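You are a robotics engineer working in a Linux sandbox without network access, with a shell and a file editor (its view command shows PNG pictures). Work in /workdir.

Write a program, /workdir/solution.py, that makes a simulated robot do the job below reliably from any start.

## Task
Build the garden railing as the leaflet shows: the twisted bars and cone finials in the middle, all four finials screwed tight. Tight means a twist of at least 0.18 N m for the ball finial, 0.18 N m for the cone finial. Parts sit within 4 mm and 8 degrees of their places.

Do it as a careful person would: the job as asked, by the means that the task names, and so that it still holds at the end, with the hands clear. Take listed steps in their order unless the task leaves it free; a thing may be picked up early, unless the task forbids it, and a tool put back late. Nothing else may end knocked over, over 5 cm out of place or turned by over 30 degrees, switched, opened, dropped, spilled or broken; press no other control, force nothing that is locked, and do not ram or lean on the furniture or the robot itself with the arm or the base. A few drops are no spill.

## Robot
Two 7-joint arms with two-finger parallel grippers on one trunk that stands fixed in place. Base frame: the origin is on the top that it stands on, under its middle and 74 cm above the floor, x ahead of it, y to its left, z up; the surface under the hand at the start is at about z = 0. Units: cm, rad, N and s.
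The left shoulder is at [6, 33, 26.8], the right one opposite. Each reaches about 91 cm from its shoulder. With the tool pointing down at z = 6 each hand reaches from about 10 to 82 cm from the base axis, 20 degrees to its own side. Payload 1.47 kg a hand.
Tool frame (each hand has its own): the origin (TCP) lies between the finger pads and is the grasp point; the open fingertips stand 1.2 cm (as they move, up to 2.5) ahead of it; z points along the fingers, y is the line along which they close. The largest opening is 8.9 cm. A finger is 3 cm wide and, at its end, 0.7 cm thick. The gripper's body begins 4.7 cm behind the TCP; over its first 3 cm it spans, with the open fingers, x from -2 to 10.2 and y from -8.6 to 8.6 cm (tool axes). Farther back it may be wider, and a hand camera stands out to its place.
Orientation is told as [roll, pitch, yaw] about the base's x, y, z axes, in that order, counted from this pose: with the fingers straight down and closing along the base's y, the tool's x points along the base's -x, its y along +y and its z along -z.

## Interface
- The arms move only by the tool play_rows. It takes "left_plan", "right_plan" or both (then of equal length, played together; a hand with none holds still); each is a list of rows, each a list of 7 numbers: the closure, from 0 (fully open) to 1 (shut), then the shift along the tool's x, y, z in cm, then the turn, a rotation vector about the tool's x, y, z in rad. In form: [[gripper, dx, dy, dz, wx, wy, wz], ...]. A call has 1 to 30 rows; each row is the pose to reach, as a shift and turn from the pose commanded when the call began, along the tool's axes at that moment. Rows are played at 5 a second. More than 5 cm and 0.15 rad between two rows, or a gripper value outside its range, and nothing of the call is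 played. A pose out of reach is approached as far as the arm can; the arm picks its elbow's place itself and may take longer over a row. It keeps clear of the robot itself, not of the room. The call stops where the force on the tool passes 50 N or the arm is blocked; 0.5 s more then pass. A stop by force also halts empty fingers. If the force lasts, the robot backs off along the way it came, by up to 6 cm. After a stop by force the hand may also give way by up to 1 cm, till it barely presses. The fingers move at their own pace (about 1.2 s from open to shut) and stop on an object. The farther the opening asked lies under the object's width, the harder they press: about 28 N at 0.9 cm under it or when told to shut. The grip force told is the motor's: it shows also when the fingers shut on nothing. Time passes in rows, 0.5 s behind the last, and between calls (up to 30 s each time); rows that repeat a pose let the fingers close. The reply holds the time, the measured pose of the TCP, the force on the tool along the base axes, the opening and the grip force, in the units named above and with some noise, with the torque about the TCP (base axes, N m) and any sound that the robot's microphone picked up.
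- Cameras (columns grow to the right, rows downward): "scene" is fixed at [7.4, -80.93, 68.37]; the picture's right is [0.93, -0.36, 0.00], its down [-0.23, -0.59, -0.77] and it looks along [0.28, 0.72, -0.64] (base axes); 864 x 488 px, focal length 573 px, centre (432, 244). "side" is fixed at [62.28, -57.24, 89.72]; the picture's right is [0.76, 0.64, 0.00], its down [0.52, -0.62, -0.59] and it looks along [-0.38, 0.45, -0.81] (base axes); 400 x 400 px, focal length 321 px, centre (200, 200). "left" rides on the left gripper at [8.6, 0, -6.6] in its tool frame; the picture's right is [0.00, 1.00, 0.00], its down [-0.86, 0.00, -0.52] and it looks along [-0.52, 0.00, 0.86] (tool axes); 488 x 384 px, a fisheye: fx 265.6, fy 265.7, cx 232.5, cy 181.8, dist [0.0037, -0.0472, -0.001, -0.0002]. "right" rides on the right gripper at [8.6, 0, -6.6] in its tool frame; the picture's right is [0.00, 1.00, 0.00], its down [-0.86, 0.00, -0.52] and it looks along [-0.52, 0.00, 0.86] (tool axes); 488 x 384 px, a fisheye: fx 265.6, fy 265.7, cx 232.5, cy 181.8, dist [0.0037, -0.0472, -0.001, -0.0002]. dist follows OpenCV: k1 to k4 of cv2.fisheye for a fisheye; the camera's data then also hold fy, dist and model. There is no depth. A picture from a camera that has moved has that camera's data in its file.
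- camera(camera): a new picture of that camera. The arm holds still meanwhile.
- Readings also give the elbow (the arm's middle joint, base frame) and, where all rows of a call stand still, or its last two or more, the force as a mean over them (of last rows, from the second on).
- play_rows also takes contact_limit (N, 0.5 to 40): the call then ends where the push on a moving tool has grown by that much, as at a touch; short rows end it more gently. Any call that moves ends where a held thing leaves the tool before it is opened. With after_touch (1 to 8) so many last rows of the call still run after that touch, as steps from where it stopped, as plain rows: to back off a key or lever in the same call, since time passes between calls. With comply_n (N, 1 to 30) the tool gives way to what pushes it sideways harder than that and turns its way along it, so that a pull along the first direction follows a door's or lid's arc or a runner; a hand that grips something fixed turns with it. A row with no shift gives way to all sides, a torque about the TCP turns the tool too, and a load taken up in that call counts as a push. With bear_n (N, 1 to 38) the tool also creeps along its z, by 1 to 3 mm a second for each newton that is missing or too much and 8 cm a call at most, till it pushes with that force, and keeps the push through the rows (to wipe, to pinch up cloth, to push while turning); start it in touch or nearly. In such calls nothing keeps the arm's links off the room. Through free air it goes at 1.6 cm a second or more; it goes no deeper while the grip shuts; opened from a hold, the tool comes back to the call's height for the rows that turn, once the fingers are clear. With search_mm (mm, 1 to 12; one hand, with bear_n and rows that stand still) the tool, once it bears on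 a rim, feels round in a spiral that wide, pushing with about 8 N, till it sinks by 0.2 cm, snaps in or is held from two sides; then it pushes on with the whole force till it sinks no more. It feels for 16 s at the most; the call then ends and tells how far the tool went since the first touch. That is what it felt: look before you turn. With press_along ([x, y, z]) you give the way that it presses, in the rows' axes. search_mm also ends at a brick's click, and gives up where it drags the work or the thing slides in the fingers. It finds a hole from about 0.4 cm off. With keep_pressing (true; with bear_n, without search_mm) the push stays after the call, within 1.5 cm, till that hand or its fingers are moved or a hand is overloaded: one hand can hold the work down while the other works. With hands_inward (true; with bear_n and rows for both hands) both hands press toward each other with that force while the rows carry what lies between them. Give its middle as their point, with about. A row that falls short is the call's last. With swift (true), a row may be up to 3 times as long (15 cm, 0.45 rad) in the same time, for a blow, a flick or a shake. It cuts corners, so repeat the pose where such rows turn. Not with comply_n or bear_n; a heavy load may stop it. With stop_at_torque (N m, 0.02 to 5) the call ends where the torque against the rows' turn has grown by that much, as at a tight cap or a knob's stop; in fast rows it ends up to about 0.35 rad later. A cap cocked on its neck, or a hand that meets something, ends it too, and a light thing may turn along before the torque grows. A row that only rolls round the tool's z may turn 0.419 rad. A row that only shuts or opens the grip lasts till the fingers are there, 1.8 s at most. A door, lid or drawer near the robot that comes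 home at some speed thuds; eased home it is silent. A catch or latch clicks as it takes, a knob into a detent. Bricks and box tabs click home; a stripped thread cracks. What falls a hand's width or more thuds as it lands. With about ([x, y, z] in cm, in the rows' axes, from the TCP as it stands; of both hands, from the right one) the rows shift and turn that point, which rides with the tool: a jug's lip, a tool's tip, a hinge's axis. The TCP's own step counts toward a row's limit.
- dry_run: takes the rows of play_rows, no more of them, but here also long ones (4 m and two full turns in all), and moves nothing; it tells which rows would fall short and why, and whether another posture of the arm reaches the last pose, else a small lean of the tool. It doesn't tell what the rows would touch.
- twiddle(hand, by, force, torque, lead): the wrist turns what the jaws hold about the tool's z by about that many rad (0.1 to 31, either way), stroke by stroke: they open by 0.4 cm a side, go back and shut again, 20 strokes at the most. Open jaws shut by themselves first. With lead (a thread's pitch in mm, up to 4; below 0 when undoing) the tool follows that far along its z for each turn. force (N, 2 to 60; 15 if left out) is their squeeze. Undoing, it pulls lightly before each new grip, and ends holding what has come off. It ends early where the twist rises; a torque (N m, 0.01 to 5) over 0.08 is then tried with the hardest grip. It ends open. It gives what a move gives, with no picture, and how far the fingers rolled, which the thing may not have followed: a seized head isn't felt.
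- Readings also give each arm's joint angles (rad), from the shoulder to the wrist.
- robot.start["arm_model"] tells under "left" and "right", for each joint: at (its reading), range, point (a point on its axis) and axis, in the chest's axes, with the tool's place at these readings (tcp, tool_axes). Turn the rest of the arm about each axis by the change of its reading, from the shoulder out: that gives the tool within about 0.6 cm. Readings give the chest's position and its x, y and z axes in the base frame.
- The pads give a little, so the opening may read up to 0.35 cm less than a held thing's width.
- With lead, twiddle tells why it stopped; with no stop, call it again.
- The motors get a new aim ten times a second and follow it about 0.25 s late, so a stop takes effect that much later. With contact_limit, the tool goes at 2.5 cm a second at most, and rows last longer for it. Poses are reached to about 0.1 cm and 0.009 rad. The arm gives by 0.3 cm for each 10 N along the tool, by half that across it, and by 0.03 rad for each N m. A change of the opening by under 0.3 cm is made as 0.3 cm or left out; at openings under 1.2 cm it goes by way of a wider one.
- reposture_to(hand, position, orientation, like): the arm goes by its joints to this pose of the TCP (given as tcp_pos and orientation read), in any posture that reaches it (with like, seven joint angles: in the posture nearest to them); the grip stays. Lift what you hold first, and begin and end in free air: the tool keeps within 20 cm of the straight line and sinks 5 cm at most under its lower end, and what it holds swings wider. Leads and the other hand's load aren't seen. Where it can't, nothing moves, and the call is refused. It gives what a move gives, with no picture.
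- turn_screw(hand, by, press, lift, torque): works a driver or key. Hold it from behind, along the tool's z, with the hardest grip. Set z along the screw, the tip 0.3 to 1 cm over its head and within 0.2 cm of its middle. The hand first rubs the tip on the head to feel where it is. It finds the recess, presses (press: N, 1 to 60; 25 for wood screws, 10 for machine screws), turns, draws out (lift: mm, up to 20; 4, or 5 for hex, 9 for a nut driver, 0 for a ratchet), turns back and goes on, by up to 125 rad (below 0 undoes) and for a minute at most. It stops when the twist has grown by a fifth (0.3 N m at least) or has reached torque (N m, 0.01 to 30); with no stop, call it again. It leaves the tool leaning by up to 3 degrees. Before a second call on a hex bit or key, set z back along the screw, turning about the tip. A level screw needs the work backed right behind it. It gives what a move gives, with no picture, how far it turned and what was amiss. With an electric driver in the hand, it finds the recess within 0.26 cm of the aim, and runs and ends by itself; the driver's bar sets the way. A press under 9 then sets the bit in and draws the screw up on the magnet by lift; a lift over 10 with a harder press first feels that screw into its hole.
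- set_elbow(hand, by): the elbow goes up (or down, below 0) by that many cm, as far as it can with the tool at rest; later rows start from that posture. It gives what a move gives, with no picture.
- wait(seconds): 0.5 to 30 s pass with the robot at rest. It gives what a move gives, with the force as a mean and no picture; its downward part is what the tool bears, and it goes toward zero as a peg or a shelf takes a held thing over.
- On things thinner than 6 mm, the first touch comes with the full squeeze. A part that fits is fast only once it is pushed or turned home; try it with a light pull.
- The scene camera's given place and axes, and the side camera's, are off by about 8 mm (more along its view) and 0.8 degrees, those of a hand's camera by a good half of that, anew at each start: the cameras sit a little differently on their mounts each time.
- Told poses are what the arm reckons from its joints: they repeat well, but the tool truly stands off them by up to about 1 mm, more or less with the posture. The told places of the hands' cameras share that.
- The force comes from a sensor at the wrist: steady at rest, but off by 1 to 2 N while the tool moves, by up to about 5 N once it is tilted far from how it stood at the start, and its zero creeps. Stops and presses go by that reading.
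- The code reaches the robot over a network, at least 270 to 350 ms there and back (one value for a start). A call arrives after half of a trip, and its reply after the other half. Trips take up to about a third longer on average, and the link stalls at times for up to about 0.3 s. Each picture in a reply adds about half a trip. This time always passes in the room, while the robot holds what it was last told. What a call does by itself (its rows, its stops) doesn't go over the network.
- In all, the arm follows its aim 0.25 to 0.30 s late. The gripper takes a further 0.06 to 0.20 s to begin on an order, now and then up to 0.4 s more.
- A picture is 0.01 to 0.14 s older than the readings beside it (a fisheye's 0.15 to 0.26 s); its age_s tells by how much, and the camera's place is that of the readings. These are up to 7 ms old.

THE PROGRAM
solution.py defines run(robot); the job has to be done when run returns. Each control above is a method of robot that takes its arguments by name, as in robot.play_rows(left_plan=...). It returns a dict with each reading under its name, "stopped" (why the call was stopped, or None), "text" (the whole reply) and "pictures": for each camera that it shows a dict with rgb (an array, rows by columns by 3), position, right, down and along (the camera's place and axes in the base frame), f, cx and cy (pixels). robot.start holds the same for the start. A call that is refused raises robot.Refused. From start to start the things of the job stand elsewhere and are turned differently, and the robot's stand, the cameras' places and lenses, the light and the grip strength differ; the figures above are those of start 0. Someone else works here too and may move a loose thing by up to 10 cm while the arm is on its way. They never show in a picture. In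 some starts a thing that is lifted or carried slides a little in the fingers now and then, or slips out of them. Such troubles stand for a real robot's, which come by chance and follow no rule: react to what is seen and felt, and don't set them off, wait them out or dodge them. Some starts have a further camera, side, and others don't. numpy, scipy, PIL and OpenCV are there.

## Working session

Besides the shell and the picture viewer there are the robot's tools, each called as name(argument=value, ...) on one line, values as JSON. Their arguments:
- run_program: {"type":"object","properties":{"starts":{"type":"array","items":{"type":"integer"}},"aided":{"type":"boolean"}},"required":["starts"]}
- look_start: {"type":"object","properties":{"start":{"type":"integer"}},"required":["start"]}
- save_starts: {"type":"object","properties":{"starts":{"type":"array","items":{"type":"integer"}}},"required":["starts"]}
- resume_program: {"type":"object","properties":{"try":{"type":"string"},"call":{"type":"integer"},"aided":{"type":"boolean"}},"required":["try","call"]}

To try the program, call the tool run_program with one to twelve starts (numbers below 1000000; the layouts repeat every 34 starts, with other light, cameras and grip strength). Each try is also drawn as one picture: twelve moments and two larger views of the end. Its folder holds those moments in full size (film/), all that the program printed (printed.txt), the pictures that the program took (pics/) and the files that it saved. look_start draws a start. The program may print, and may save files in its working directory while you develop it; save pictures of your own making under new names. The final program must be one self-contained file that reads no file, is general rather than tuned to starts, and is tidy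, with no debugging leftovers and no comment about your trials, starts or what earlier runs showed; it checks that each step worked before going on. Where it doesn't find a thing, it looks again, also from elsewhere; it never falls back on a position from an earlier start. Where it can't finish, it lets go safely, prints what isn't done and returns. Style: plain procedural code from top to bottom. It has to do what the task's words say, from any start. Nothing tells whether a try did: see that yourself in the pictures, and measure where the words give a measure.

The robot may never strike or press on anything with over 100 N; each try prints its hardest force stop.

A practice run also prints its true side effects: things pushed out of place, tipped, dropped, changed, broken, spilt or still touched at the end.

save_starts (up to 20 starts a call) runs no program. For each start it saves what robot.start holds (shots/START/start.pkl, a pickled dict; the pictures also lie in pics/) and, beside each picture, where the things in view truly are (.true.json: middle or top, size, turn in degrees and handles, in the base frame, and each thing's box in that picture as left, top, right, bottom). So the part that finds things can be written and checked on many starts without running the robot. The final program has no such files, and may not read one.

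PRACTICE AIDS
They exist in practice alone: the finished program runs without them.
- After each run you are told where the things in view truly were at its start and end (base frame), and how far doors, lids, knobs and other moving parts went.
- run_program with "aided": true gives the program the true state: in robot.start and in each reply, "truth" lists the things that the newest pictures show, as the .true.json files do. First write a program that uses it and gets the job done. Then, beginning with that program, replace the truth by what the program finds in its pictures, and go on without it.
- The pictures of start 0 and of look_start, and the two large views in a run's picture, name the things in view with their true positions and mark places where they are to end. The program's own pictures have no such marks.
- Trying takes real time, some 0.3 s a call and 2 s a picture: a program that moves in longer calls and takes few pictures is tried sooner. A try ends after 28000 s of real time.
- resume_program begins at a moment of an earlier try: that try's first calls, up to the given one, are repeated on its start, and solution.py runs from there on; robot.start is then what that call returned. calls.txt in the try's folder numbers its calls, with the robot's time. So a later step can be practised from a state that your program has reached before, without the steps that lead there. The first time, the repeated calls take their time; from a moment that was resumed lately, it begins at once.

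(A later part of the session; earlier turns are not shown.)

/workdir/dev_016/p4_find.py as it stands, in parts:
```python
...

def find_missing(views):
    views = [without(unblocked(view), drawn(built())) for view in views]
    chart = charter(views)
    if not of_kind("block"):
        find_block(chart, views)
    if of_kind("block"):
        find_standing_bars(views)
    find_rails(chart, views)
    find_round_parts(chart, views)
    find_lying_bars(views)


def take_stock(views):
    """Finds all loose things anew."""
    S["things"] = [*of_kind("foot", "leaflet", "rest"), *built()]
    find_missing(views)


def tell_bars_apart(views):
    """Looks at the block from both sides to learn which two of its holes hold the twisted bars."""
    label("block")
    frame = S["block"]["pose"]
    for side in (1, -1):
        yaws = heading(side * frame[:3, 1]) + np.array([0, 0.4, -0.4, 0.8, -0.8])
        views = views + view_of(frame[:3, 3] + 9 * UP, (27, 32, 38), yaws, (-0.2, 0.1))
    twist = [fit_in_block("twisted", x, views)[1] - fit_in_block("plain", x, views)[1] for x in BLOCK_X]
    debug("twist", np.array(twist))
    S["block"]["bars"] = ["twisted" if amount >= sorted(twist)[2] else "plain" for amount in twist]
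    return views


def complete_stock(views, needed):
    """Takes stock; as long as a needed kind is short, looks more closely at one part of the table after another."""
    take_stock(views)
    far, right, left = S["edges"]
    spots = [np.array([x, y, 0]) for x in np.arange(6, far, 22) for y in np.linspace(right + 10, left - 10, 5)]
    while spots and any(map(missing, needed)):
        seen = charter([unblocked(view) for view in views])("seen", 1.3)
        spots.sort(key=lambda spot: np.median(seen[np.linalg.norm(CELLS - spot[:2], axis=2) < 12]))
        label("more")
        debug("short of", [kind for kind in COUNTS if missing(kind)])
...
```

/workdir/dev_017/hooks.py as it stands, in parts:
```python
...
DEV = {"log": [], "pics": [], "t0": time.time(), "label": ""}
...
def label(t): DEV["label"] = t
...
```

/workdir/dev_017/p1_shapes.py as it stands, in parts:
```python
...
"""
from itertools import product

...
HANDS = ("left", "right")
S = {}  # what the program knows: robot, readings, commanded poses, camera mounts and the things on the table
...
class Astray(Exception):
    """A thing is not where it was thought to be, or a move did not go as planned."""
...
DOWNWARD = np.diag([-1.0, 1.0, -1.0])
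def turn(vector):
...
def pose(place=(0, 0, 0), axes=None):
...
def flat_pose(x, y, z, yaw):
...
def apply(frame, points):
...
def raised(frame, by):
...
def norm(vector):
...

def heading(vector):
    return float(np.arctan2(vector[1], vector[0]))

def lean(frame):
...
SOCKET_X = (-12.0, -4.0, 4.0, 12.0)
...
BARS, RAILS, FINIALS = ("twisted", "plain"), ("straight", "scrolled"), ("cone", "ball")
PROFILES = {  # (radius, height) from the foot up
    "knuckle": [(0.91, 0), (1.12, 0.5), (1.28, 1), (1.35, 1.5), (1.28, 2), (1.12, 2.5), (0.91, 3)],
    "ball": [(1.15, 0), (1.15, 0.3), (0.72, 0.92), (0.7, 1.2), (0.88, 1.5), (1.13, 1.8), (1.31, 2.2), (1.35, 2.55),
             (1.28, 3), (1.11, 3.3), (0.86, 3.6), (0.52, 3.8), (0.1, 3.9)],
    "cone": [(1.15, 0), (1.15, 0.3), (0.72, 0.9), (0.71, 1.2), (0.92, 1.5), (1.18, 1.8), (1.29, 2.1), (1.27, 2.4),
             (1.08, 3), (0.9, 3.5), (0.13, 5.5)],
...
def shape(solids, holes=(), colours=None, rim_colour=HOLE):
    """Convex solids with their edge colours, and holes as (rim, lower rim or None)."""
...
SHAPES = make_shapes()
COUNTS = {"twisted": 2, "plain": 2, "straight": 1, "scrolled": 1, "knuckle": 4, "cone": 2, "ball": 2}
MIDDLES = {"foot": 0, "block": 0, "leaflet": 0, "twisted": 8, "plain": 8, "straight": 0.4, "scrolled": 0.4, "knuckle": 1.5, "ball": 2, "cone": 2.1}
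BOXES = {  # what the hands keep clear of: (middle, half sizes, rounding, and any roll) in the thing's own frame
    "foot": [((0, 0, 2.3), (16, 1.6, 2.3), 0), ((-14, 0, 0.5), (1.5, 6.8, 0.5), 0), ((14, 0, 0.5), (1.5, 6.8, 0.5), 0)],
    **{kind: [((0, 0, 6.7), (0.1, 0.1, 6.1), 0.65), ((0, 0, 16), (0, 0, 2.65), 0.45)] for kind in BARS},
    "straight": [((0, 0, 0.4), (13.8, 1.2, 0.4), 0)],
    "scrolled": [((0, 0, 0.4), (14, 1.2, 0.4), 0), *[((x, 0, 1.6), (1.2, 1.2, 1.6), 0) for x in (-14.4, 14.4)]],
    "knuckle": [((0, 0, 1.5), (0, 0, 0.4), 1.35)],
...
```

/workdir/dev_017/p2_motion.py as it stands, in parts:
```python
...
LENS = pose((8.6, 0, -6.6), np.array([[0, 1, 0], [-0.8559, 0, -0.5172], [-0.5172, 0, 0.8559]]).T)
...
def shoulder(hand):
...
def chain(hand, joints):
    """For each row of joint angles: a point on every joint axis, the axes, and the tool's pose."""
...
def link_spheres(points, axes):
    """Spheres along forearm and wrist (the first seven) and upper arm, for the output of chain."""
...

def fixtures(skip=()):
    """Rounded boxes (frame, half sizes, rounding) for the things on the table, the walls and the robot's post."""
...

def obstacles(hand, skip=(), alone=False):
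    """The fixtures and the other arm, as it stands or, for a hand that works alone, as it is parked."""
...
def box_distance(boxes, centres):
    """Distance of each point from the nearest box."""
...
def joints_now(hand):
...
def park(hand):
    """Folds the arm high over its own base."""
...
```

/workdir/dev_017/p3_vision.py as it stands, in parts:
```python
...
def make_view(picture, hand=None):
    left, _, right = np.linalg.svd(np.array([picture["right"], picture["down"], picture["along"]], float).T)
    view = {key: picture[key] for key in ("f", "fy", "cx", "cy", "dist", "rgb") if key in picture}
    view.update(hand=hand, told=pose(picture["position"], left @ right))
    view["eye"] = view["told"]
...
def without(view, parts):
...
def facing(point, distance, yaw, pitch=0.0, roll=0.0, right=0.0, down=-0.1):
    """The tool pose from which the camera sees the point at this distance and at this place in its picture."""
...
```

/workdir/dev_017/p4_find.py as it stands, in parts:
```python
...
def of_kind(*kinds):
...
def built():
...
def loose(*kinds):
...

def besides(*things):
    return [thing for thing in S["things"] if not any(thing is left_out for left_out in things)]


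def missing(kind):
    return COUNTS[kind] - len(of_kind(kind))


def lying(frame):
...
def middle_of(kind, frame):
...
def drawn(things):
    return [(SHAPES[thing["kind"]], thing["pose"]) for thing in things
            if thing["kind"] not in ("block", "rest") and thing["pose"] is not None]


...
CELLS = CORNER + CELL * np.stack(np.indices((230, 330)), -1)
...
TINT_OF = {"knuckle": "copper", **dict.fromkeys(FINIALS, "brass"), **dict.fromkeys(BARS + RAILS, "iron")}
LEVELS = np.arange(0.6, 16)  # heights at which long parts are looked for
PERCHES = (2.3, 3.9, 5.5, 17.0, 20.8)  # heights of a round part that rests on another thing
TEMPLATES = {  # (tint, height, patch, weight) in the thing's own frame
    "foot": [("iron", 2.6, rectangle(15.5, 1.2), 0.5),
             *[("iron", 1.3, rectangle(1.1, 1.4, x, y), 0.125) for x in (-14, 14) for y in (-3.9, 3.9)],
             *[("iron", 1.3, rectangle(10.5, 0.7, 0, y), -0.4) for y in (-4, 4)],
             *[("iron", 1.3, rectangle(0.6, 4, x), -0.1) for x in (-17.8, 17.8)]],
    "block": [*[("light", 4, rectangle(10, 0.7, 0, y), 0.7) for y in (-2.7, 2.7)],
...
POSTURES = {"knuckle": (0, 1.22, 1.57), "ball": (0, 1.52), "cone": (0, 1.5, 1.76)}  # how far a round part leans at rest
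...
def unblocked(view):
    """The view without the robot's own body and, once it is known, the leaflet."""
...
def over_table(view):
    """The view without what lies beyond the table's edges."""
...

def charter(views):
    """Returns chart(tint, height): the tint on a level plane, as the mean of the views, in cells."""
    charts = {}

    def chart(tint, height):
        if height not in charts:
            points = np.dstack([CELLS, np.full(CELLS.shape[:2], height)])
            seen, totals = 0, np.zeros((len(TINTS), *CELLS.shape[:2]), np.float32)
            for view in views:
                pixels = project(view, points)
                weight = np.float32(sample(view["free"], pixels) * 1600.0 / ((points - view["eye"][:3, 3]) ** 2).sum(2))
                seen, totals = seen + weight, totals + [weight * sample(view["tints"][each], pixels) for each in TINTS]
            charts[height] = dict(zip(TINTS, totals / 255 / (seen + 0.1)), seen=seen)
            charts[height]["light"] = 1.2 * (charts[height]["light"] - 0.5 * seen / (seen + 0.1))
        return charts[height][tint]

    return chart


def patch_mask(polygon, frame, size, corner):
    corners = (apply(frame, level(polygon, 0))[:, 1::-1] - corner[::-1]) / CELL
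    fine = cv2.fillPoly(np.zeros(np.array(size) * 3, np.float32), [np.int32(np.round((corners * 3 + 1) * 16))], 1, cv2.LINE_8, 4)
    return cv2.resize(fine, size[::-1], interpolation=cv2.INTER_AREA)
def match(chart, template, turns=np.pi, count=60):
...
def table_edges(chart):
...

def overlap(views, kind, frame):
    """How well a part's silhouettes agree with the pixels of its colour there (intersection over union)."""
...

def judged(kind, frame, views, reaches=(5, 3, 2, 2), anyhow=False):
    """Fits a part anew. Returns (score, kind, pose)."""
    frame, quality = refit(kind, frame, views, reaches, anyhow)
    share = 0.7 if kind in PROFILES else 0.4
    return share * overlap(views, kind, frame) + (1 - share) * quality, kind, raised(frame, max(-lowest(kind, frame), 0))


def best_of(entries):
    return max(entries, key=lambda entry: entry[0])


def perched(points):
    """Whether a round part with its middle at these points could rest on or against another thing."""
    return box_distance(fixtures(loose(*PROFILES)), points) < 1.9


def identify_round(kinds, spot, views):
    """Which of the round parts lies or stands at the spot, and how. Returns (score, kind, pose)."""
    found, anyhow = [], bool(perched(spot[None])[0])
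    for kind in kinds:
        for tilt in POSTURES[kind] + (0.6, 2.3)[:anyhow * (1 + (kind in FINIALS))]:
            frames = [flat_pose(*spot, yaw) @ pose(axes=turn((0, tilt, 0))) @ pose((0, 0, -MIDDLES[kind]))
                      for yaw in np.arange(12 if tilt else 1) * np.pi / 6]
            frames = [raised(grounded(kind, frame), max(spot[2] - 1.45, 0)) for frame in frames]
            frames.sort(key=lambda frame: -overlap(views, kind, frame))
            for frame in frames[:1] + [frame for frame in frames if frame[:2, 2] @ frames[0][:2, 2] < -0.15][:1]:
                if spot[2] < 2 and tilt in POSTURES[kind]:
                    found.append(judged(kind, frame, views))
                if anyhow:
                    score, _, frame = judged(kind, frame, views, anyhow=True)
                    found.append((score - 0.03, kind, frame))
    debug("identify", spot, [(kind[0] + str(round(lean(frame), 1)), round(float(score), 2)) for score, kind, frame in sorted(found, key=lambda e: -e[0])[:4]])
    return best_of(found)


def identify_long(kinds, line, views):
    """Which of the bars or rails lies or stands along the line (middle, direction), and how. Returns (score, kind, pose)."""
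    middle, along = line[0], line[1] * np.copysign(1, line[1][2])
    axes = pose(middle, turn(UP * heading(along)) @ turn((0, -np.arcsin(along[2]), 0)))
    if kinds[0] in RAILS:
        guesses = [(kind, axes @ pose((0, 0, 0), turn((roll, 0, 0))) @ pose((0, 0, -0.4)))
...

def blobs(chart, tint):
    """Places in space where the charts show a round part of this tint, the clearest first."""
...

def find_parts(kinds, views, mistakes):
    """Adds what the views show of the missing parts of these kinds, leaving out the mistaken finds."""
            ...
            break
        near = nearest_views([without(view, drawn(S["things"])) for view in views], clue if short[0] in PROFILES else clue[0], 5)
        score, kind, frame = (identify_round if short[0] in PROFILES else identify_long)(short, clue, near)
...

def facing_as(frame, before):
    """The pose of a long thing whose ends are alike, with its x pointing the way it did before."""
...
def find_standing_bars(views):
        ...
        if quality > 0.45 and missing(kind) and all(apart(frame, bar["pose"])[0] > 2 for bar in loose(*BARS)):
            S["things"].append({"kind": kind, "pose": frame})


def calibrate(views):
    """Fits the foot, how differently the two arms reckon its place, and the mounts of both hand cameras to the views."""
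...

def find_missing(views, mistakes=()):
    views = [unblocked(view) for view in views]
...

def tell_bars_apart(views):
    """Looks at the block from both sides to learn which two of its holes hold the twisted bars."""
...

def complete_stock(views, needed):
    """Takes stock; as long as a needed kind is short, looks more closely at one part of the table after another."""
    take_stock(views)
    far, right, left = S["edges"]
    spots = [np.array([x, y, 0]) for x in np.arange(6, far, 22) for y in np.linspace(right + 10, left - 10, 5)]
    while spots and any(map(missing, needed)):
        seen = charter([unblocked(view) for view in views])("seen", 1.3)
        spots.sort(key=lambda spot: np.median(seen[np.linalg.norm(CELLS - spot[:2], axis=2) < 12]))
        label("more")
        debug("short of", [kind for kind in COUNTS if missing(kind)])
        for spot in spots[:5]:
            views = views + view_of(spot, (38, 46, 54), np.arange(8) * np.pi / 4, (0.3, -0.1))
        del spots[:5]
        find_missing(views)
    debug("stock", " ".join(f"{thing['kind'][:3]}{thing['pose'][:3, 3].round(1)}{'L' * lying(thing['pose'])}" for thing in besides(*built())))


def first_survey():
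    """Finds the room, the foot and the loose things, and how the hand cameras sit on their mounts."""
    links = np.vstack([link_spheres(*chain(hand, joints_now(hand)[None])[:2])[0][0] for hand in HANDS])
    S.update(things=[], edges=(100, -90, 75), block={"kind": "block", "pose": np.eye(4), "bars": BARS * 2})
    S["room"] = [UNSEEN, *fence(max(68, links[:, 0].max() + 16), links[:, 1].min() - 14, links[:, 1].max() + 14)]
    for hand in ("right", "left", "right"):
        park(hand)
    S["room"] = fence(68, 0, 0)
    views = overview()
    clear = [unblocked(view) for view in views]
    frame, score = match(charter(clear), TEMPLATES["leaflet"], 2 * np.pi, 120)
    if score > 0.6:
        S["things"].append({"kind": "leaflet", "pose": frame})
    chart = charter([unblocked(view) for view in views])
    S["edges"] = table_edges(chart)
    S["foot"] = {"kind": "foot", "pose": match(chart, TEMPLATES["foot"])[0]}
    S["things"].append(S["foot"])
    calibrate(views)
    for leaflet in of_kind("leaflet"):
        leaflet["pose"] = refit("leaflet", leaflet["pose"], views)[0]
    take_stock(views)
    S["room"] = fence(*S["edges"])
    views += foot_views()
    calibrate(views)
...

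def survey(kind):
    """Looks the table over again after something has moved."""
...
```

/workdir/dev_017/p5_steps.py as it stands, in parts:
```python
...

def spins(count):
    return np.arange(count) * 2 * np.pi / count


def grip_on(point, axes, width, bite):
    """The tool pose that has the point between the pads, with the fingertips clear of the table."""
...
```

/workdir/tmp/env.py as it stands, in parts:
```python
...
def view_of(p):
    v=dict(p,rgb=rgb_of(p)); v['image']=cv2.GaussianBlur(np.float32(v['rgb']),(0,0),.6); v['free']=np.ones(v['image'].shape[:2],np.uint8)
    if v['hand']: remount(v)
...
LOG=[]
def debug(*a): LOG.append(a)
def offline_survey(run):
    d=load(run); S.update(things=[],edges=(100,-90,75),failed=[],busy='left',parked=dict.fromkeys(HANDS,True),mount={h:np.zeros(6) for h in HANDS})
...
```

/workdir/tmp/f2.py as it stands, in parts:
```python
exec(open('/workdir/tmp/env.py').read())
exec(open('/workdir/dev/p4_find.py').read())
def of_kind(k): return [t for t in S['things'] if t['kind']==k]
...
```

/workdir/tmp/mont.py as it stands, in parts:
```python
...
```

```bash
cd /workdir; python - <<'EOF'
import re
p=open('dev/p2_motion.py').read()
old=p[p.index('def fixtures(skip=()):'):p.index('def obstacles(')]
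new='''def boxes_of(thing):
    """Rounded boxes (frame, half sizes, rounding) that cover a thing."""
    return [(thing["pose"] @ pose(middle, turn((sum(roll), 0, 0))), half, rounding)
            for middle, half, rounding, *roll in BOXES[thing["kind"]]]


def fixtures(skip=()):
    """Rounded boxes for the things on the table, the walls and the robot's post."""
    boxes = [(pose((0, 0, 4)), (0, 0, 4), 5.5), (pose((-3, 0, 10)), (6, 2, 0.5), 2), (pose((-6, 0, 45)), (4, 0, 35), 3)]
    return boxes + [box for thing in besides(*skip) for box in boxes_of(thing)] + S["room"]


'''
p=p.replace(old,new); open('dev/p2_motion.py','w').write(p)

p=open('dev/p1_shapes.py').read()
p=p.replace('''    "foot": [((0, 0, 2.3), (16, 1.6, 2.3), 0), ((-14, 0, 0.5), (1.5, 6.8, 0.5), 0), ((14, 0, 0.5), (1.5, 6.8, 0.5), 0)],''',
'''    "foot": [((0, 0, 1.3), (16, 1.6, 1.3), 0), *[((x, 0, 0.45), (1.5, 6.6, 0.45), 0) for x in (-14, 14)],
             *[((x, 0, 3.6), (1.3, 1.3, 1), 0) for x in SOCKET_X]],''')
open('dev/p1_shapes.py','w').write(p)

p=open('dev/p4_find.py').read()
p=p.replace('''def besides(*things):
    return [thing for thing in S["things"] if not any(thing is left_out for left_out in things)]
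''','''def besides(*things):
    """All things that have a place, but for these."""
    return [thing for thing in S["things"] if thing["pose"] is not None and not any(thing is left_out for left_out in things)]


def forget(*things):
    S["things"] = besides(*things)
''')
p=p.replace('''    return [(SHAPES[thing["kind"]], thing["pose"]) for thing in things
            if thing["kind"] not in ("block", "rest") and thing["pose"] is not None]
''','''    return [(SHAPES[thing["kind"]], thing["pose"]) for thing in things if thing["kind"] not in ("block", "rest")]
''')
a=p.index('def charter(views):'); b=p.index('def patch_mask(')
p=p[:a]+'''def charter(views):
    """Returns chart(tint, height): the tint on a level plane, as the mean of the views, in cells."""
    charts = {}

    def chart(tint, height):
        if (tint, height) not in charts:
            points = np.float32(np.dstack([CELLS, np.full(CELLS.shape[:2], height)]))
            shown = "wood" if tint == "seen" else tint
            seen = total = 0
            for view in views:
                eye = np.float32(view["eye"])
                pixels, out = project(dict(view, eye=eye), points), points - eye[:3, 3]
                weight = sample(view["free"], pixels) * (1600 / np.einsum("...k,...k", out, out))
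                seen, total = seen + weight, total + weight * sample(view["tints"][shown], pixels)
            total = 1.2 * (total / 255 - seen / 2) if tint == "light" else total / 255
            charts["seen", height], charts[shown, height] = seen, total / (seen + 0.1)
        return charts[tint, height]

    return chart


'''+p[b:]
a=p.index('def overlap(views, kind, frame):')
p=p[:a]+'''def views_for(kind, point, views, known):
    """The views that show a part at the point best, without the known things that may hide it or be taken for it."""
    clear = []
    for view in nearest_views(views, point, 6):
        sight = np.linspace(point, view["eye"][:3, 3], 50)[3:]
        masked = [thing for thing in known if kind not in PROFILES or TINT_OF.get(thing["kind"]) == TINT_OF[kind]
                  or box_distance(boxes_of(thing), sight).min() < 1.2]
        clear.append(without(view, drawn(masked)))
    return nearest_views(clear, point, 4)


'''+p[a:]
a=p.index('def judged('); b=p.index('def blobs(')
p=p[:a]+'''def judged(kind, frame, views, reaches=(5, 3, 2, 2), anyhow=False):
    """Fits a part anew. Returns (score, kind, pose); a part that does not rest flat on the table scores a little less."""
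    frame, quality = refit(kind, frame, views, reaches, anyhow)
    share = 0.7 if kind in PROFILES else 0.4
    score = share * overlap(views, kind, frame) + (1 - share) * quality - 0.03 * anyhow
    return score, kind, raised(frame, max(-lowest(kind, frame), 0))


def best_of(entries, kind=None):
    return max((entry for entry in entries if kind in (None, entry[1])), key=lambda entry: entry[0])


def perched(points):
    """Whether a round part with its middle at these points could rest on or against another thing."""
    return box_distance(fixtures(loose(*PROFILES)), points) < 1.9


def identify_round(kinds, spot, views):
    """How each of the round parts might lie or stand at the spot. Returns (score, kind, pose) entries."""
    found, anyhow = [], bool(perched(spot[None])[0])
    for kind in kinds:
        for tilt in POSTURES[kind] + (0.6, 2.3)[:anyhow * (1 + (kind in FINIALS))]:
            frames = [flat_pose(*spot, yaw) @ pose(axes=turn((0, tilt, 0))) @ pose((0, 0, -MIDDLES[kind]))
                      for yaw in np.arange(12 if tilt else 1) * np.pi / 6]
            frames = [raised(grounded(kind, frame), max(spot[2] - 1.45, 0)) for frame in frames]
            frames.sort(key=lambda frame: -overlap(views, kind, frame))
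            for frame in frames[:1] + [frame for frame in frames if frame[:2, 2] @ frames[0][:2, 2] < -0.15][:1]:
                if spot[2] < 2 and tilt in POSTURES[kind]:
                    found.append(judged(kind, frame, views))
                if anyhow:
                    found.append(judged(kind, frame, views, anyhow=True))
    debug("identify", spot, [(kind[0] + str(round(lean(frame), 1)), round(float(score), 2)) for score, kind, frame in sorted(found, key=lambda e: -e[0])[:4]])
    return found


def identify_long(kinds, line, views):
    """How each of the bars or rails might lie or stand along the line (middle, direction). Returns entries as above."""
    middle, along = line[0], line[1] * np.copysign(1, line[1][2])
    flat, reaches = flat_pose(*middle, heading(along)), (6, 4, 3, 2)
    sloped = flat @ pose(axes=turn((0, -np.arcsin(along[2]), 0)))
    if kinds[0] in RAILS:
        poses = [(kind, pose(axes=turn((roll, 0, 0))) @ pose((0, 0, -0.4)), abs(roll) != 0.7)
                 for kind in kinds for roll in (0, 0.7, -0.7, 1.57, -1.57, 3.14)[:4 if kind == "straight" else 6]]
    else:
        poses = [(kinds[-1], pose(axes=turn((0, end * np.pi / 2, 0))) @ flat_pose(0, 0, -reach, spin), True)
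                 for end in (1, -1)[:1 + (along[2] < 0.8)] for reach in (5, 7, 9) for spin in (0, 0.8)[:1 + (along[2] > 0.8)]]
    found = [judged(kind, sloped @ own, views, reaches, True) for kind, own, _ in poses]
    if along[2] < 0.15 and middle[2] < 3.5:
        found += [judged(kind, raised(grounded(kind, flat @ own), height), views, reaches)
                  for kind, own, stable in poses if stable for height in (0, REST_TOP)[:1 + (own[2, 2] > 0.9)]]
    frame, way = best_of(found)[2], np.array([1, 0, 0] if kinds[0] in RAILS else [0, 0, 0.5])
    settled = abs(frame[2, :3] @ way) < 0.02 and (kinds[0] in BARS or abs(np.sin(2 * lean(frame))) < 0.2)
    found += [judged(kind, frame @ pose(way * shift), views, anyhow=not settled) for kind in kinds for shift in (-2.5, 0, 2.5)]
    debug("identify", middle, along, [(kind[:2] + str(round(lean(frame), 1)), round(float(score), 2)) for score, kind, frame in sorted(found, key=lambda e: -e[0])[:6]])
    return found


'''+p[b:]
a=p.index('def find_parts('); b=p.index('def facing_as(')
p=p[:a]+'''def find_parts(kinds, views):
    """Adds what the views show of the missing parts of these like kinds, as fresh finds."""
    slots = [kind for kind in kinds for _ in range(missing(kind))]
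    short, tint, finds = [kind for kind in kinds if missing(kind)], TINT_OF[kinds[0]], []
    views_left = [without(view, drawn(thing for thing in besides() if TINT_OF.get(thing["kind"], "iron") == tint))
                  for view in views if slots]
    spots = blobs(charter(views_left), tint) if slots and tint != "iron" else []
    while sum(find["score"] > 0.7 for find in finds) < len(slots) and len(finds) < len(slots) + 2:
        known = besides() + [find for find in finds if find["score"] > 0.5]
        if tint == "iron":
            views_left = [without(view, drawn(finds[-1:])) for view in views_left]
            line = clearest_line(charter(views_left), *((26, 2.8) if short[0] in RAILS else (13, 2)))
            fits = line and identify_long(short, line, views_for(short[0], line[0], views, known))
        else:
            spots = [spot for spot in spots if all(norm(spot - middle_of(find["kind"], find["pose"])) > 2.5 for find in finds)]
            fits = spots and identify_round(short, spots[0], views_for(short[0], spots.pop(0), views, known))
        if not fits:
            break
        finds.append(dict(zip(("score", "kind", "pose"), best_of(fits)), fits=fits))
    finds = [find for find in sorted(finds, key=lambda find: -find["score"])[:len(slots)] if find["score"] > 0.5]
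    allotments = [[best_of(find["fits"], kind) for find, kind in zip(finds, order)] for order in permutations(slots, len(finds))]
    for score, kind, frame in max(allotments, key=lambda entries: sum(entry[0] for entry in entries)):
        debug("found", kind, round(score, 2), middle_of(kind, frame), round(lean(frame), 2))
        if kind in ("knuckle", "straight") and frame[2, 2] < 0:
            frame = frame @ pose((0, 0, 2 * MIDDLES[kind]), DOWNWARD)
        S["things"].append({"kind": kind, "pose": frame, "fresh": True})


def find_block(views):
    """Finds the block where it was, or else anywhere."""
    block = S["block"]
    views = [without(view, drawn([S["foot"], *built()])) for view in views]
    frame, quality = refit("block", block["pose"], nearest_views(views, block["pose"][:3, 3], 5))
    if quality < 0.55 or not of_kind("block"):
        frame, score = match(charter(views), TEMPLATES["block"])
        frame, quality = refit("block", facing_as(frame, block["pose"]), nearest_views(views, frame[:3, 3], 5))
        quality *= score > 0.6
    debug("block", round(quality, 2))
    if quality > 0.35:
        block["pose"] = frame
        S["things"] = [*besides(block), block]


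'''+p[b:]
p=p.replace('''            S["things"].append({"kind": kind, "pose": frame})


def calibrate''','''            S["things"].append({"kind": kind, "pose": frame, "stowed": True})


def calibrate''')
a=p.index('def find_missing('); b=p.index('def tell_bars_apart(')
p=p[:a]+'''def find_missing(views):
    views = [unblocked(view) for view in views]
    find_block(views)
    if of_kind("block"):
        find_standing_bars([without(view, drawn(built())) for view in views])
    views = [over_table(view) for view in views]
    for kinds in (RAILS, BARS, ("knuckle",), FINIALS):
        find_parts(kinds, views)


def study(thing, views):
    """Close pictures of a thing from two opposite sides, as far as the views do not hold them."""
    kind, middle, more = thing["kind"], middle_of(thing["kind"], thing["pose"]), []
    across = heading(thing["pose"][:3, 0 if kind in RAILS else 2] + 0.01 * (middle - shoulder(S["busy"]))) + np.pi / 2
    boxes = fixtures([thing])

    def open_to(eye):
        return box_distance(boxes, np.linspace(middle, eye, 40)[4:]).min() > 0.6

    eyes = [view["eye"][:3, 3] for view in views if norm(view["eye"][:3, 3] - middle) < 36
            and sample(view["free"], project(view, middle[None, None]))]
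    label("study " + kind)
    for side in (across, across + np.pi):
        if not any(open_to(eye) and (middle - eye)[:2] @ (np.cos(side), np.sin(side)) > 5 for eye in eyes):
            yaws = sorted(side + np.array([0, 0.5, -0.5, 1, -1]), key=lambda yaw: not open_to((facing(middle, 24, yaw) @ LENS)[:3, 3]))
            more += view_of(middle, (23, 28, 34), yaws, (0, 0.3))
    return more


def take_stock(views):
    """Finds the missing things, and makes sure of them from close by. Returns the views, with the new ones."""
    for _ in range(3):
        if not any(thing.get("fresh") for thing in S["things"]):
            find_missing(views)
        fresh, count = [thing for thing in S["things"] if thing.pop("fresh", False)], len(views)
        for thing in fresh:
            views = views + study(thing, views)
        if len(views) == count:
            break
        forget(*fresh)
        find_missing(views)
    return views


'''+p[b:]
a=p.index('def complete_stock(')
p=p[:a]+'''def complete_stock(views, needed):
    """Takes stock; as long as a needed kind is short, looks more closely at one part of the table after another."""
    views = take_stock(views)
    far, right, left = S["edges"]
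    spots = [np.array([x, y, 0]) for x in np.arange(6, far, 22) for y in np.linspace(right + 10, left - 10, 5)]
    while spots and any(map(missing, needed)):
        seen = charter([unblocked(view) for view in views])("seen", 1.3)
        spots.sort(key=lambda spot: np.median(seen[np.linalg.norm(CELLS - spot[:2], axis=2) < 12]))
        label("more")
        debug("short of", [kind for kind in COUNTS if missing(kind)])
        for spot in spots[:5]:
            views = views + view_of(spot, (38, 46, 54), spins(8), (0.3, -0.1))
        del spots[:5]
        views = take_stock(views)
    debug("stock", " ".join(f"{thing['kind'][:3]}{thing['pose'][:3, 3].round(1)}{'L' * lying(thing['pose'])}" for thing in besides(*built())))


def first_survey():
    """Finds the room, the foot and the loose things, and how the hand cameras sit on their mounts."""
    links = np.vstack([link_spheres(*chain(hand, joints_now(hand)[None])[:2])[0][0] for hand in HANDS])
    S.update(things=[], edges=(100, -90, 75), block={"kind": "block", "pose": np.eye(4), "bars": BARS * 2})
    S["room"] = [UNSEEN, *fence(max(68, links[:, 0].max() + 16), links[:, 1].min() - 14, links[:, 1].max() + 14)]
    for hand in ("right", "left", "right"):
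        park(hand)
    S["room"] = fence(68, 0, 0)
    views = overview()
    frame, score = match(charter([unblocked(view) for view in views]), TEMPLATES["leaflet"], 2 * np.pi, 120)
    if score > 0.6:
        S["things"].append({"kind": "leaflet", "pose": frame})
    chart = charter([unblocked(view) for view in views])
    S["edges"] = table_edges(chart)
    S["foot"] = {"kind": "foot", "pose": match(chart, TEMPLATES["foot"])[0]}
    S["things"].append(S["foot"])
    calibrate(views)
    for leaflet in of_kind("leaflet"):
        leaflet["pose"] = refit("leaflet", leaflet["pose"], views)[0]
    find_missing(views)
    if not of_kind("block"):
        raise Astray("the bars are not found")
    S["room"] = fence(*S["edges"])
    views += foot_views()
    calibrate(views)
    views = tell_bars_apart(views)
    forget(*loose(*BARS))
    find_standing_bars(views)
    complete_stock(views, COUNTS)
    S["things"] += [{"kind": "rest", "pose": flat_pose(*rail["pose"][:2, 3], 0, heading(rail["pose"][:3, 0]))}
                    for rail in of_kind("straight") if rail["pose"][2, 3] > REST_TOP / 2]


def survey(kind):
    """Looks the table over again after something has moved."""
    views = overview()
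    if not find_railing(views):
        raise Astray("the railing is not found")
    forget(*[thing for thing in loose(*COUNTS) if thing["pose"] is None or not in_place(thing, views)])
    complete_stock(views, [kind])
'''
p=p.replace('''def survey(kind):''','''def in_place(thing, views):
    """Whether the views leave no doubt that a part is where it was."""
    kind, frame = thing["kind"], thing["pose"]
    share = overlap(views_for(kind, middle_of(kind, frame), [unblocked(view) for view in views], besides(thing)), kind, frame)
    debug("in place", kind, round(share, 2))
    return share > 0.35


def survey(kind):''')
p=p.replace('PERCHES = ','REST_TOP = 1.2\nPERCHES = ')
open('dev/p4_find.py','w').write(p)
p=open('dev/p1_shapes.py').read()
p=p.replace('from itertools import product','from itertools import permutations, product')
p=p.replace('''def heading(vector):''','''def spins(count):
    return np.arange(count) * 2 * np.pi / count


def heading(vector):''')
open('dev/p1_shapes.py','w').write(p)
p=open('dev/p5_steps.py').read()
p=p.replace('''def spins(count):
    return np.arange(count) * 2 * np.pi / count


''','').replace('drawn(S["things"])','drawn(besides())')
open('dev/p5_steps.py','w').write(p)
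EOF
grep -n 'S\["things"\]' dev/p*.py | cut -c1-170; python - <<'EOF'
exec(open('/workdir/tmp/env.py').read())
for r in ['016_start170','016_start192','017_start206']:
    d=load(r); print(r,[p['label'] for p in d['pics'][:26]]); print(type(d['pics'][0].get('dist')))
EOF
```

```text
dev/p4_find.py:10:    return [thing for thing in S["things"] if thing["kind"] in kinds]
dev/p4_find.py:14:    return [thing for thing in S["things"] if "seat" in thing]
dev/p4_find.py:23:    return [thing for thing in S["things"] if thing["pose"] is not None and not any(thing is left_out for left_out in things)]
dev/p4_find.py:27:    S["things"] = besides(*things)
dev/p4_find.py:370:        S["things"].append({"kind": kind, "pose": frame, "fresh": True})
dev/p4_find.py:385:        S["things"] = [*besides(block), block]
dev/p4_find.py:403:            S["things"].append({"kind": kind, "pose": frame, "stowed": True})
dev/p4_find.py:536:        if not any(thing.get("fresh") for thing in S["things"]):
dev/p4_find.py:538:        fresh, count = [thing for thing in S["things"] if thing.pop("fresh", False)], len(views)
dev/p4_find.py:589:        S["things"].append({"kind": "leaflet", "pose": frame})
dev/p4_find.py:593:    S["things"].append(S["foot"])
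dev/p4_find.py:607:    S["things"] += [{"kind": "rest", "pose": flat_pose(*rail["pose"][:2, 3], 0, heading(rail["pose"][:3, 0]))}
dev/p5_steps.py:594:        S["things"].append(thing)
016_start170 ['over', 'over', 'over', 'over', 'over', 'over', 'over', 'over', 'cal', 'cal', 'cal', 'cal', 'cal', 'cal', 'cal', 'cal', 'cal', 'cal', 'cal', 'cal', 'block', 'block', 'take twisted', 'put twisted', 'put twisted', 'put twisted']
<class 'numpy.ndarray'>
016_start192 ['over', 'over', 'over', 'over', 'over', 'over', 'over', 'over', 'cal', 'cal', 'cal', 'cal', 'cal', 'cal', 'cal', 'cal', 'cal', 'block', 'block', 'take twisted', 'put twisted', 'put twisted', 'put twisted', 'put twisted', 'check twisted', 'take twisted']
<class 'numpy.ndarray'>
017_start206 ['over', 'over', 'over', 'over', 'over', 'over', 'over', 'over', 'cal', 'cal', 'cal', 'cal', 'cal', 'cal', 'cal', 'cal', 'cal', 'cal', 'cal', 'cal', 'block', 'block', 'take twisted', 'over', 'over', 'over']
<class 'numpy.ndarray'>
```

```bash
cd /workdir; sed -i 's/\bview_of(/view_at(/g' dev/p4_find.py dev/p5_steps.py
python - <<'EOF'
p=open('dev/p3_vision.py').read()
p=p.replace('''    view = {key: picture[key] for key in ("f", "fy", "cx", "cy", "dist", "rgb") if key in picture}
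''','''    view = {key: np.asarray(picture[key]).tolist() for key in ("f", "fy", "cx", "cy", "dist") if key in picture}
''')
open('dev/p3_vision.py','w').write(p)
p=open('dev/p4_find.py').read()
p=p.replace('''    calibrate(views)
    views = tell_bars_apart(views)
''','''    calibrate(views)
    find_block(views)
    views = tell_bars_apart(views)
''')
open('dev/p4_find.py','w').write(p)
p=open('tmp/env.py').read()
p=p.replace("v=dict(p,rgb=rgb_of(p));","v=dict(p,rgb=rgb_of(p)); v['dist']=[float(k) for k in v['dist']];")
p=p[:p.index('def offline_survey')]+'''def compare(things,T):
    out=[]
    for t in things:
        grp=[g for g in (RAILS,BARS,('knuckle',),FINIALS) if t['kind'] in g]
        if not grp: continue
        C=[u for u in T if KIND[u['name']] in grp[0]]
        if not C: out.append(t['kind'][:3]+'?'); continue
        mid=apply(t['pose'],(0,0,HALF[t['kind']])); u=min(C,key=lambda u:norm(mid-u['centre']))
        e=mid-u['centre']; tl=np.degrees(lean(t['pose'])); dt=abs(tl-u['tilt'])
        if t['kind'] in('knuckle','straight'): dt=min(dt,abs(180-tl-u['tilt']))
        bad=norm(e)>.6 or dt>15 or KIND[u['name']]!=t['kind']
        out.append((bad,f"{'BAD ' if bad else ''}{t['kind'][:3]}{'/'+u['name'][:3] if KIND[u['name']]!=t['kind'] else ''} e{norm(e[:2]):.1f},{e[2]:.1f} t{tl:.0f}/{u['tilt']}"))
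    return out
'''
open('tmp/env.py','w').write(p)
open('tmp/f4.py','w').write('''exec(open('/workdir/tmp/env.py').read())
import glob
for run in sorted(x.split('/')[-2] for x in glob.glob(f'/workdir/runs/{sys.argv[1]}/data.pkl')):
    d=load(run); S.update(failed=[],busy='left',parked=dict.fromkeys(HANDS,True),mount={h:np.zeros(6) for h in HANDS},dice=np.random.default_rng(0))
    n=next(k for k,p in enumerate(d['pics']) if p['label'].startswith('take')); P=d['pics'][:n]
    get=lambda l:[view_of(p) for p in P if p['label']==l]
    overview=lambda:get('over'); foot_views=lambda:get('cal'); park=lambda h:0; asked=[]; left=[view_of(p) for p in P if p['label'].startswith('study')]
    blocks=[p for p in P if p['label']=='block']
    def view_at(point,*a):
        if DEV['label']=='block': return [view_of(blocks.pop(0))] if blocks else []
        asked.append(DEV['label'])
        if left: return [view_of(left.pop(0))]
        if len(asked)==1: return [view_of(P[0])]
        return []
    LOG.clear(); t0=time.time()
    first_survey()
    T=truths({'start':d['start'],'pics':P}); R=compare(S['things'],T)
    print(run,'|',' ; '.join(r[1] for r in R if r[0] or r[1][:3] in('scr','str')),'| miss',[k for k in COUNTS if missing(k)],'asked',len(asked),'min',min(l[2] for l in LOG if l[0]=='found'),round(time.time()-t0),flush=True)
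    if len(sys.argv)>2:
        for l in LOG: print('   ',*l)
''')
EOF
(python tmp/f4.py '016_*' > tmp/o1.txt 2>&1 &  python tmp/f4.py '017_start20[4-9]' > tmp/o2.txt 2>&1; wait); cat tmp/o1.txt tmp/o2.txt
```

```text
016_start170 | BAD scr e0.2,0.1 t173/0 ; str e0.1,-0.2 t5/0 | miss [] asked 26 min 0.64 28
016_start175 | BAD scr e1.4,0.2 t109/0 ; str e0.3,-0.3 t4/0 | miss [] asked 27 min 0.65 30
016_start176 | str e0.2,0.0 t0/0 ; scr e0.2,0.0 t50/40 ; BAD knu e0.1,-0.2 t90/0 ; BAD con e0.1,0.1 t86/101 | miss [] asked 24 min 0.61 32
016_start180 | str e0.2,-0.1 t6/0 ; scr e0.2,0.2 t11/0 ; BAD knu e0.6,-0.2 t90/0 | miss [] asked 26 min 0.55 28
016_start187 | scr e0.1,0.2 t2/0 ; str e0.0,0.1 t1/0 | miss [] asked 28 min 0.74 29
016_start192 | scr e0.6,0.2 t7/0 ; str e0.0,0.0 t5/0 | miss [] asked 30 min 0.72 27
016_start195 | scr e0.0,0.0 t31/32 ; str e0.1,-0.2 t3/0 | miss [] asked 28 min 0.65 34
016_start201 | BAD scr e1.2,-0.9 t118/0 ; str e0.0,0.1 t6/0 | miss [] asked 22 min 0.73 28
017_start204 | str e0.2,-0.2 t1/0 ; scr e0.2,0.1 t3/0 ; BAD knu e0.2,-0.1 t70/0 | miss [] asked 26 min 0.76 28
017_start205 | str e0.0,0.0 t4/0 ; scr e0.0,0.0 t0/0 | miss [] asked 22 min 0.77 28
017_start206 | str e0.1,-0.0 t3/0 ; BAD scr e0.6,0.6 t28/0 | miss [] asked 30 min 0.64 33
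017_start207 | str e0.1,-0.2 t3/0 ; scr e0.2,-0.1 t3/0 | miss [] asked 28 min 0.69 29
017_start208 | str e0.1,-0.1 t3/0 ; BAD scr e0.4,-0.9 t173/0 | miss [] asked 28 min 0.67 28
017_start209 | scr e0.1,0.1 t6/0 ; str e0.1,-0.1 t3/0 | miss [] asked 26 min 0.68 29
```

```bash
cd /workdir; cat > tmp/f5.py <<'EOF'
exec(open('/workdir/tmp/env.py').read())
# python tmp/f5.py run kind : show the program's own views of a part with the run's own pose
d=load(sys.argv[1]); kind=sys.argv[2]
n=next(k for k,p in enumerate(d['pics']) if p['label'].startswith('take')); P=d['pics'][:n]
T=[t for t in truths({'start':d['start'],'pics':P}) if KIND[t['name']]==kind]
S['things']=[]; V=[unblocked(view_of(p)) for p in P]; ims=[]
for t in T:
    c=np.array(t['centre']); print(t['centre'],t['yaw'],t['tilt'])
    for v in nearest_views(V,c,4):
        px=project(v,c[None])[0]; r=int((130 if kind in RAILS else 22)*35/norm(v['eye'][:3,3]-c)); x,y=np.int32(px)
        im=cv2.copyMakeBorder(np.uint8(255*(v['rgb'][...,::-1]/255.)**.7),300,300,300,300,0)[y+300-r:y+300+r,x+300-r:x+300+r]
        ims.append(cv2.resize(im,(600,600) if kind in RAILS else (200,200),interpolation=cv2.INTER_CUBIC)); print(round(norm(v['eye'][:3,3]-c)),end=' ')
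save(ims,2 if kind in RAILS else 8)
EOF
python tmp/f5.py 016_start170 scrolled; cp tmp/a.png tmp/b.png; python tmp/f5.py 016_start176 knuckle
```

```text
[50.2, -27.6, 1.6] 77.0 0
40 50 51 52 [14.2, -15.6, 1.5] 166.0 0
25 27 29 31 [15.9, -51.8, 1.5] -156.0 0
38 39 54 56 [33.8, -38.3, 1.5] -55.0 0
28 30 38 42 [16.5, -38.8, 1.5] 83.0 0
30 32 41 42 
```

View /workdir/tmp/b.png

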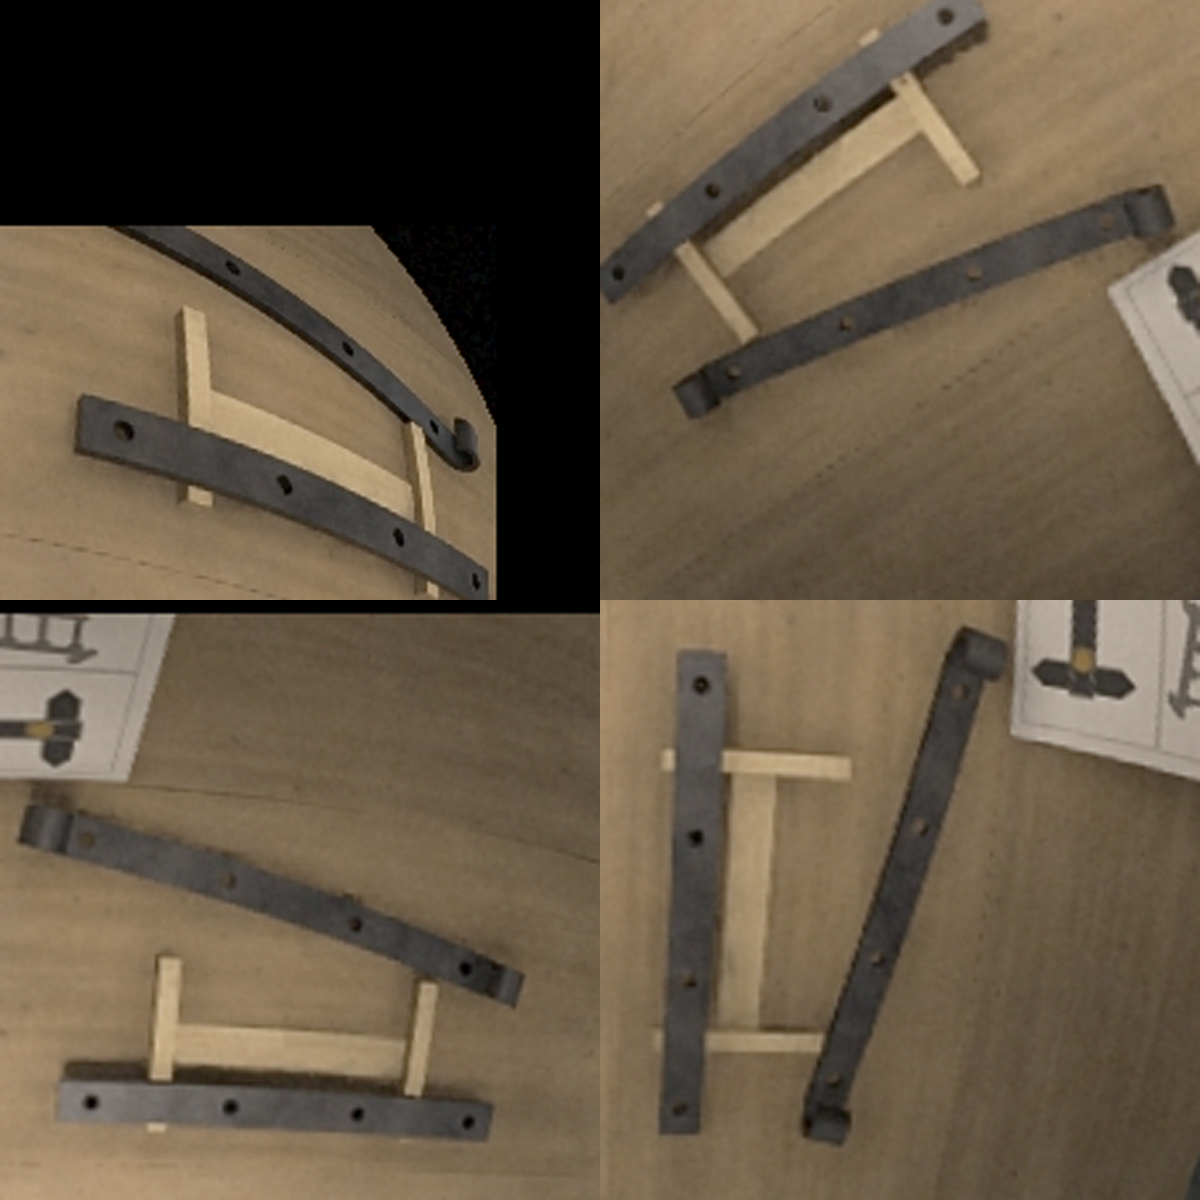

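View /workdir/tmp/a.png

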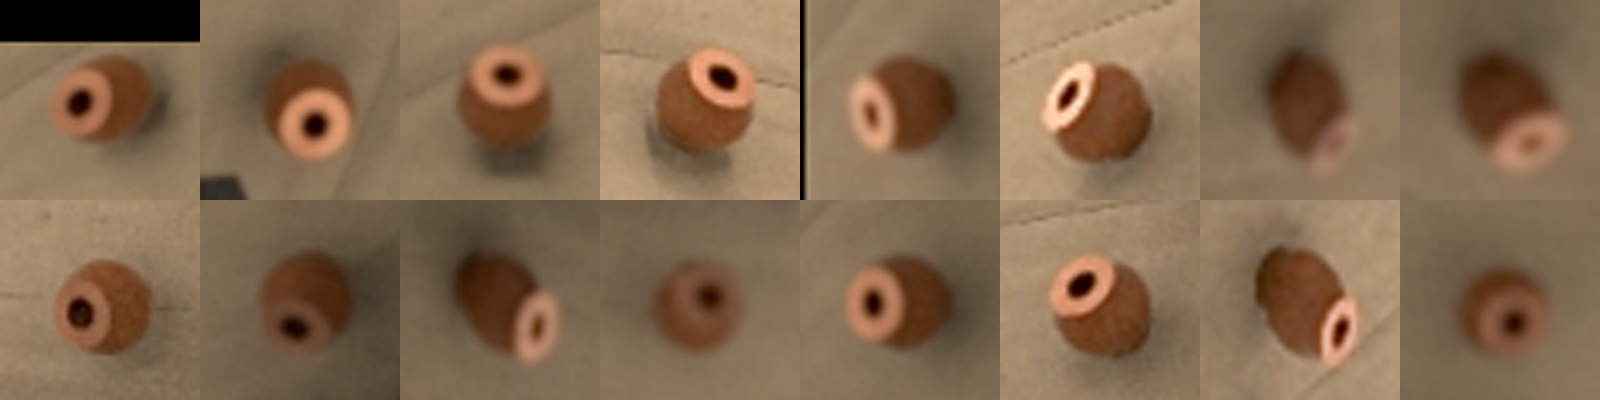

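```bash
cd /workdir; cat > tmp/f6.py <<'EOF'
exec(open('/workdir/tmp/env.py').read())
import glob
def true_pose(t):
    k=KIND[t['name']]; y=np.radians(t['yaw']); R=turn((0,0,y))@turn((np.radians(t['tilt']),0,0))
    return pose(np.array(t['centre'])-R[:,2]*HALF[k],R)
for run in sys.argv[1].split(','):
    d=load(run); S['dice']=np.random.default_rng(0)
    n=next(k for k,p in enumerate(d['pics']) if p['label'].startswith('take')); P=d['pics'][:n]
    T=truths({'start':d['start'],'pics':P})
    S['things']=of_kind('leaflet','foot'); V=[over_table(unblocked(view_of(p))) for p in P]
    for t in T:
        if KIND[t['name']]=='scrolled':
            fr=true_pose(t); near=views_for('scrolled',fr[:3,3],V,besides()); LOG.clear()
            sc,_,f2=judged('scrolled',fr,near); print(run,t['centre'],t['tilt'],'true score',round(sc,2),'overlap',round(overlap(near,'scrolled',f2),2),(f2-fr)[:3,3],round(lean(f2),2))
            F=identify_long(('scrolled',),(fr[:3,3]+(0,0,.5),fr[:3,0]),near); print('  ',*LOG[-1][3:])
            ims=[overlay(v,[(SHAPES['scrolled'],f2)],None,1.7,.7) for v in near]; save(ims,2)
EOF
python tmp/f6.py 016_start175,016_start201,017_start206,017_start208,016_start170
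```

```text
016_start175 [52.5, -12.5, 1.6] 0 true score 0.8 overlap 0.83 [ 0.116 -0.155  0.126] 0.06
   [('sc0.0', 0.8), ('sc0.1', 0.8), ('sc0.1', 0.8), ('sc0.1', 0.77), ('sc0.1', 0.77), ('sc3.0', 0.76)]
016_start201 [32.8, -20.3, 2.8] 0 true score 0.82 overlap 0.89 [-0.017 -0.098 -0.066] 0.01
   [('sc0.0', 0.82), ('sc0.0', 0.82), ('sc2.1', 0.81), ('sc0.0', 0.81), ('sc0.1', 0.8), ('sc0.0', 0.79)]
017_start206 [18.2, -52.3, 1.6] 0 true score 0.79 overlap 0.84 [-0.017 -0.047  0.138] 0.02
   [('sc0.0', 0.8), ('sc0.0', 0.79), ('sc0.0', 0.77), ('sc0.0', 0.76), ('sc0.0', 0.75), ('sc2.4', 0.69)]
017_start208 [43.1, -35.4, 2.8] 0 true score 0.82 overlap 0.82 [-0.063  0.055 -0.032] 0.01
   [('sc0.0', 0.82), ('sc0.0', 0.82), ('sc0.0', 0.82), ('sc0.0', 0.8), ('sc0.0', 0.79), ('sc3.0', 0.76)]
016_start170 [50.2, -27.6, 1.6] 0 true score 0.86 overlap 0.85 [-0.016  0.224  0.152] 0.11
   [('sc0.1', 0.86), ('sc0.1', 0.85), ('sc0.1', 0.83), ('sc0.1', 0.83), ('sc0.1', 0.83), ('sc3.0', 0.77)]
```

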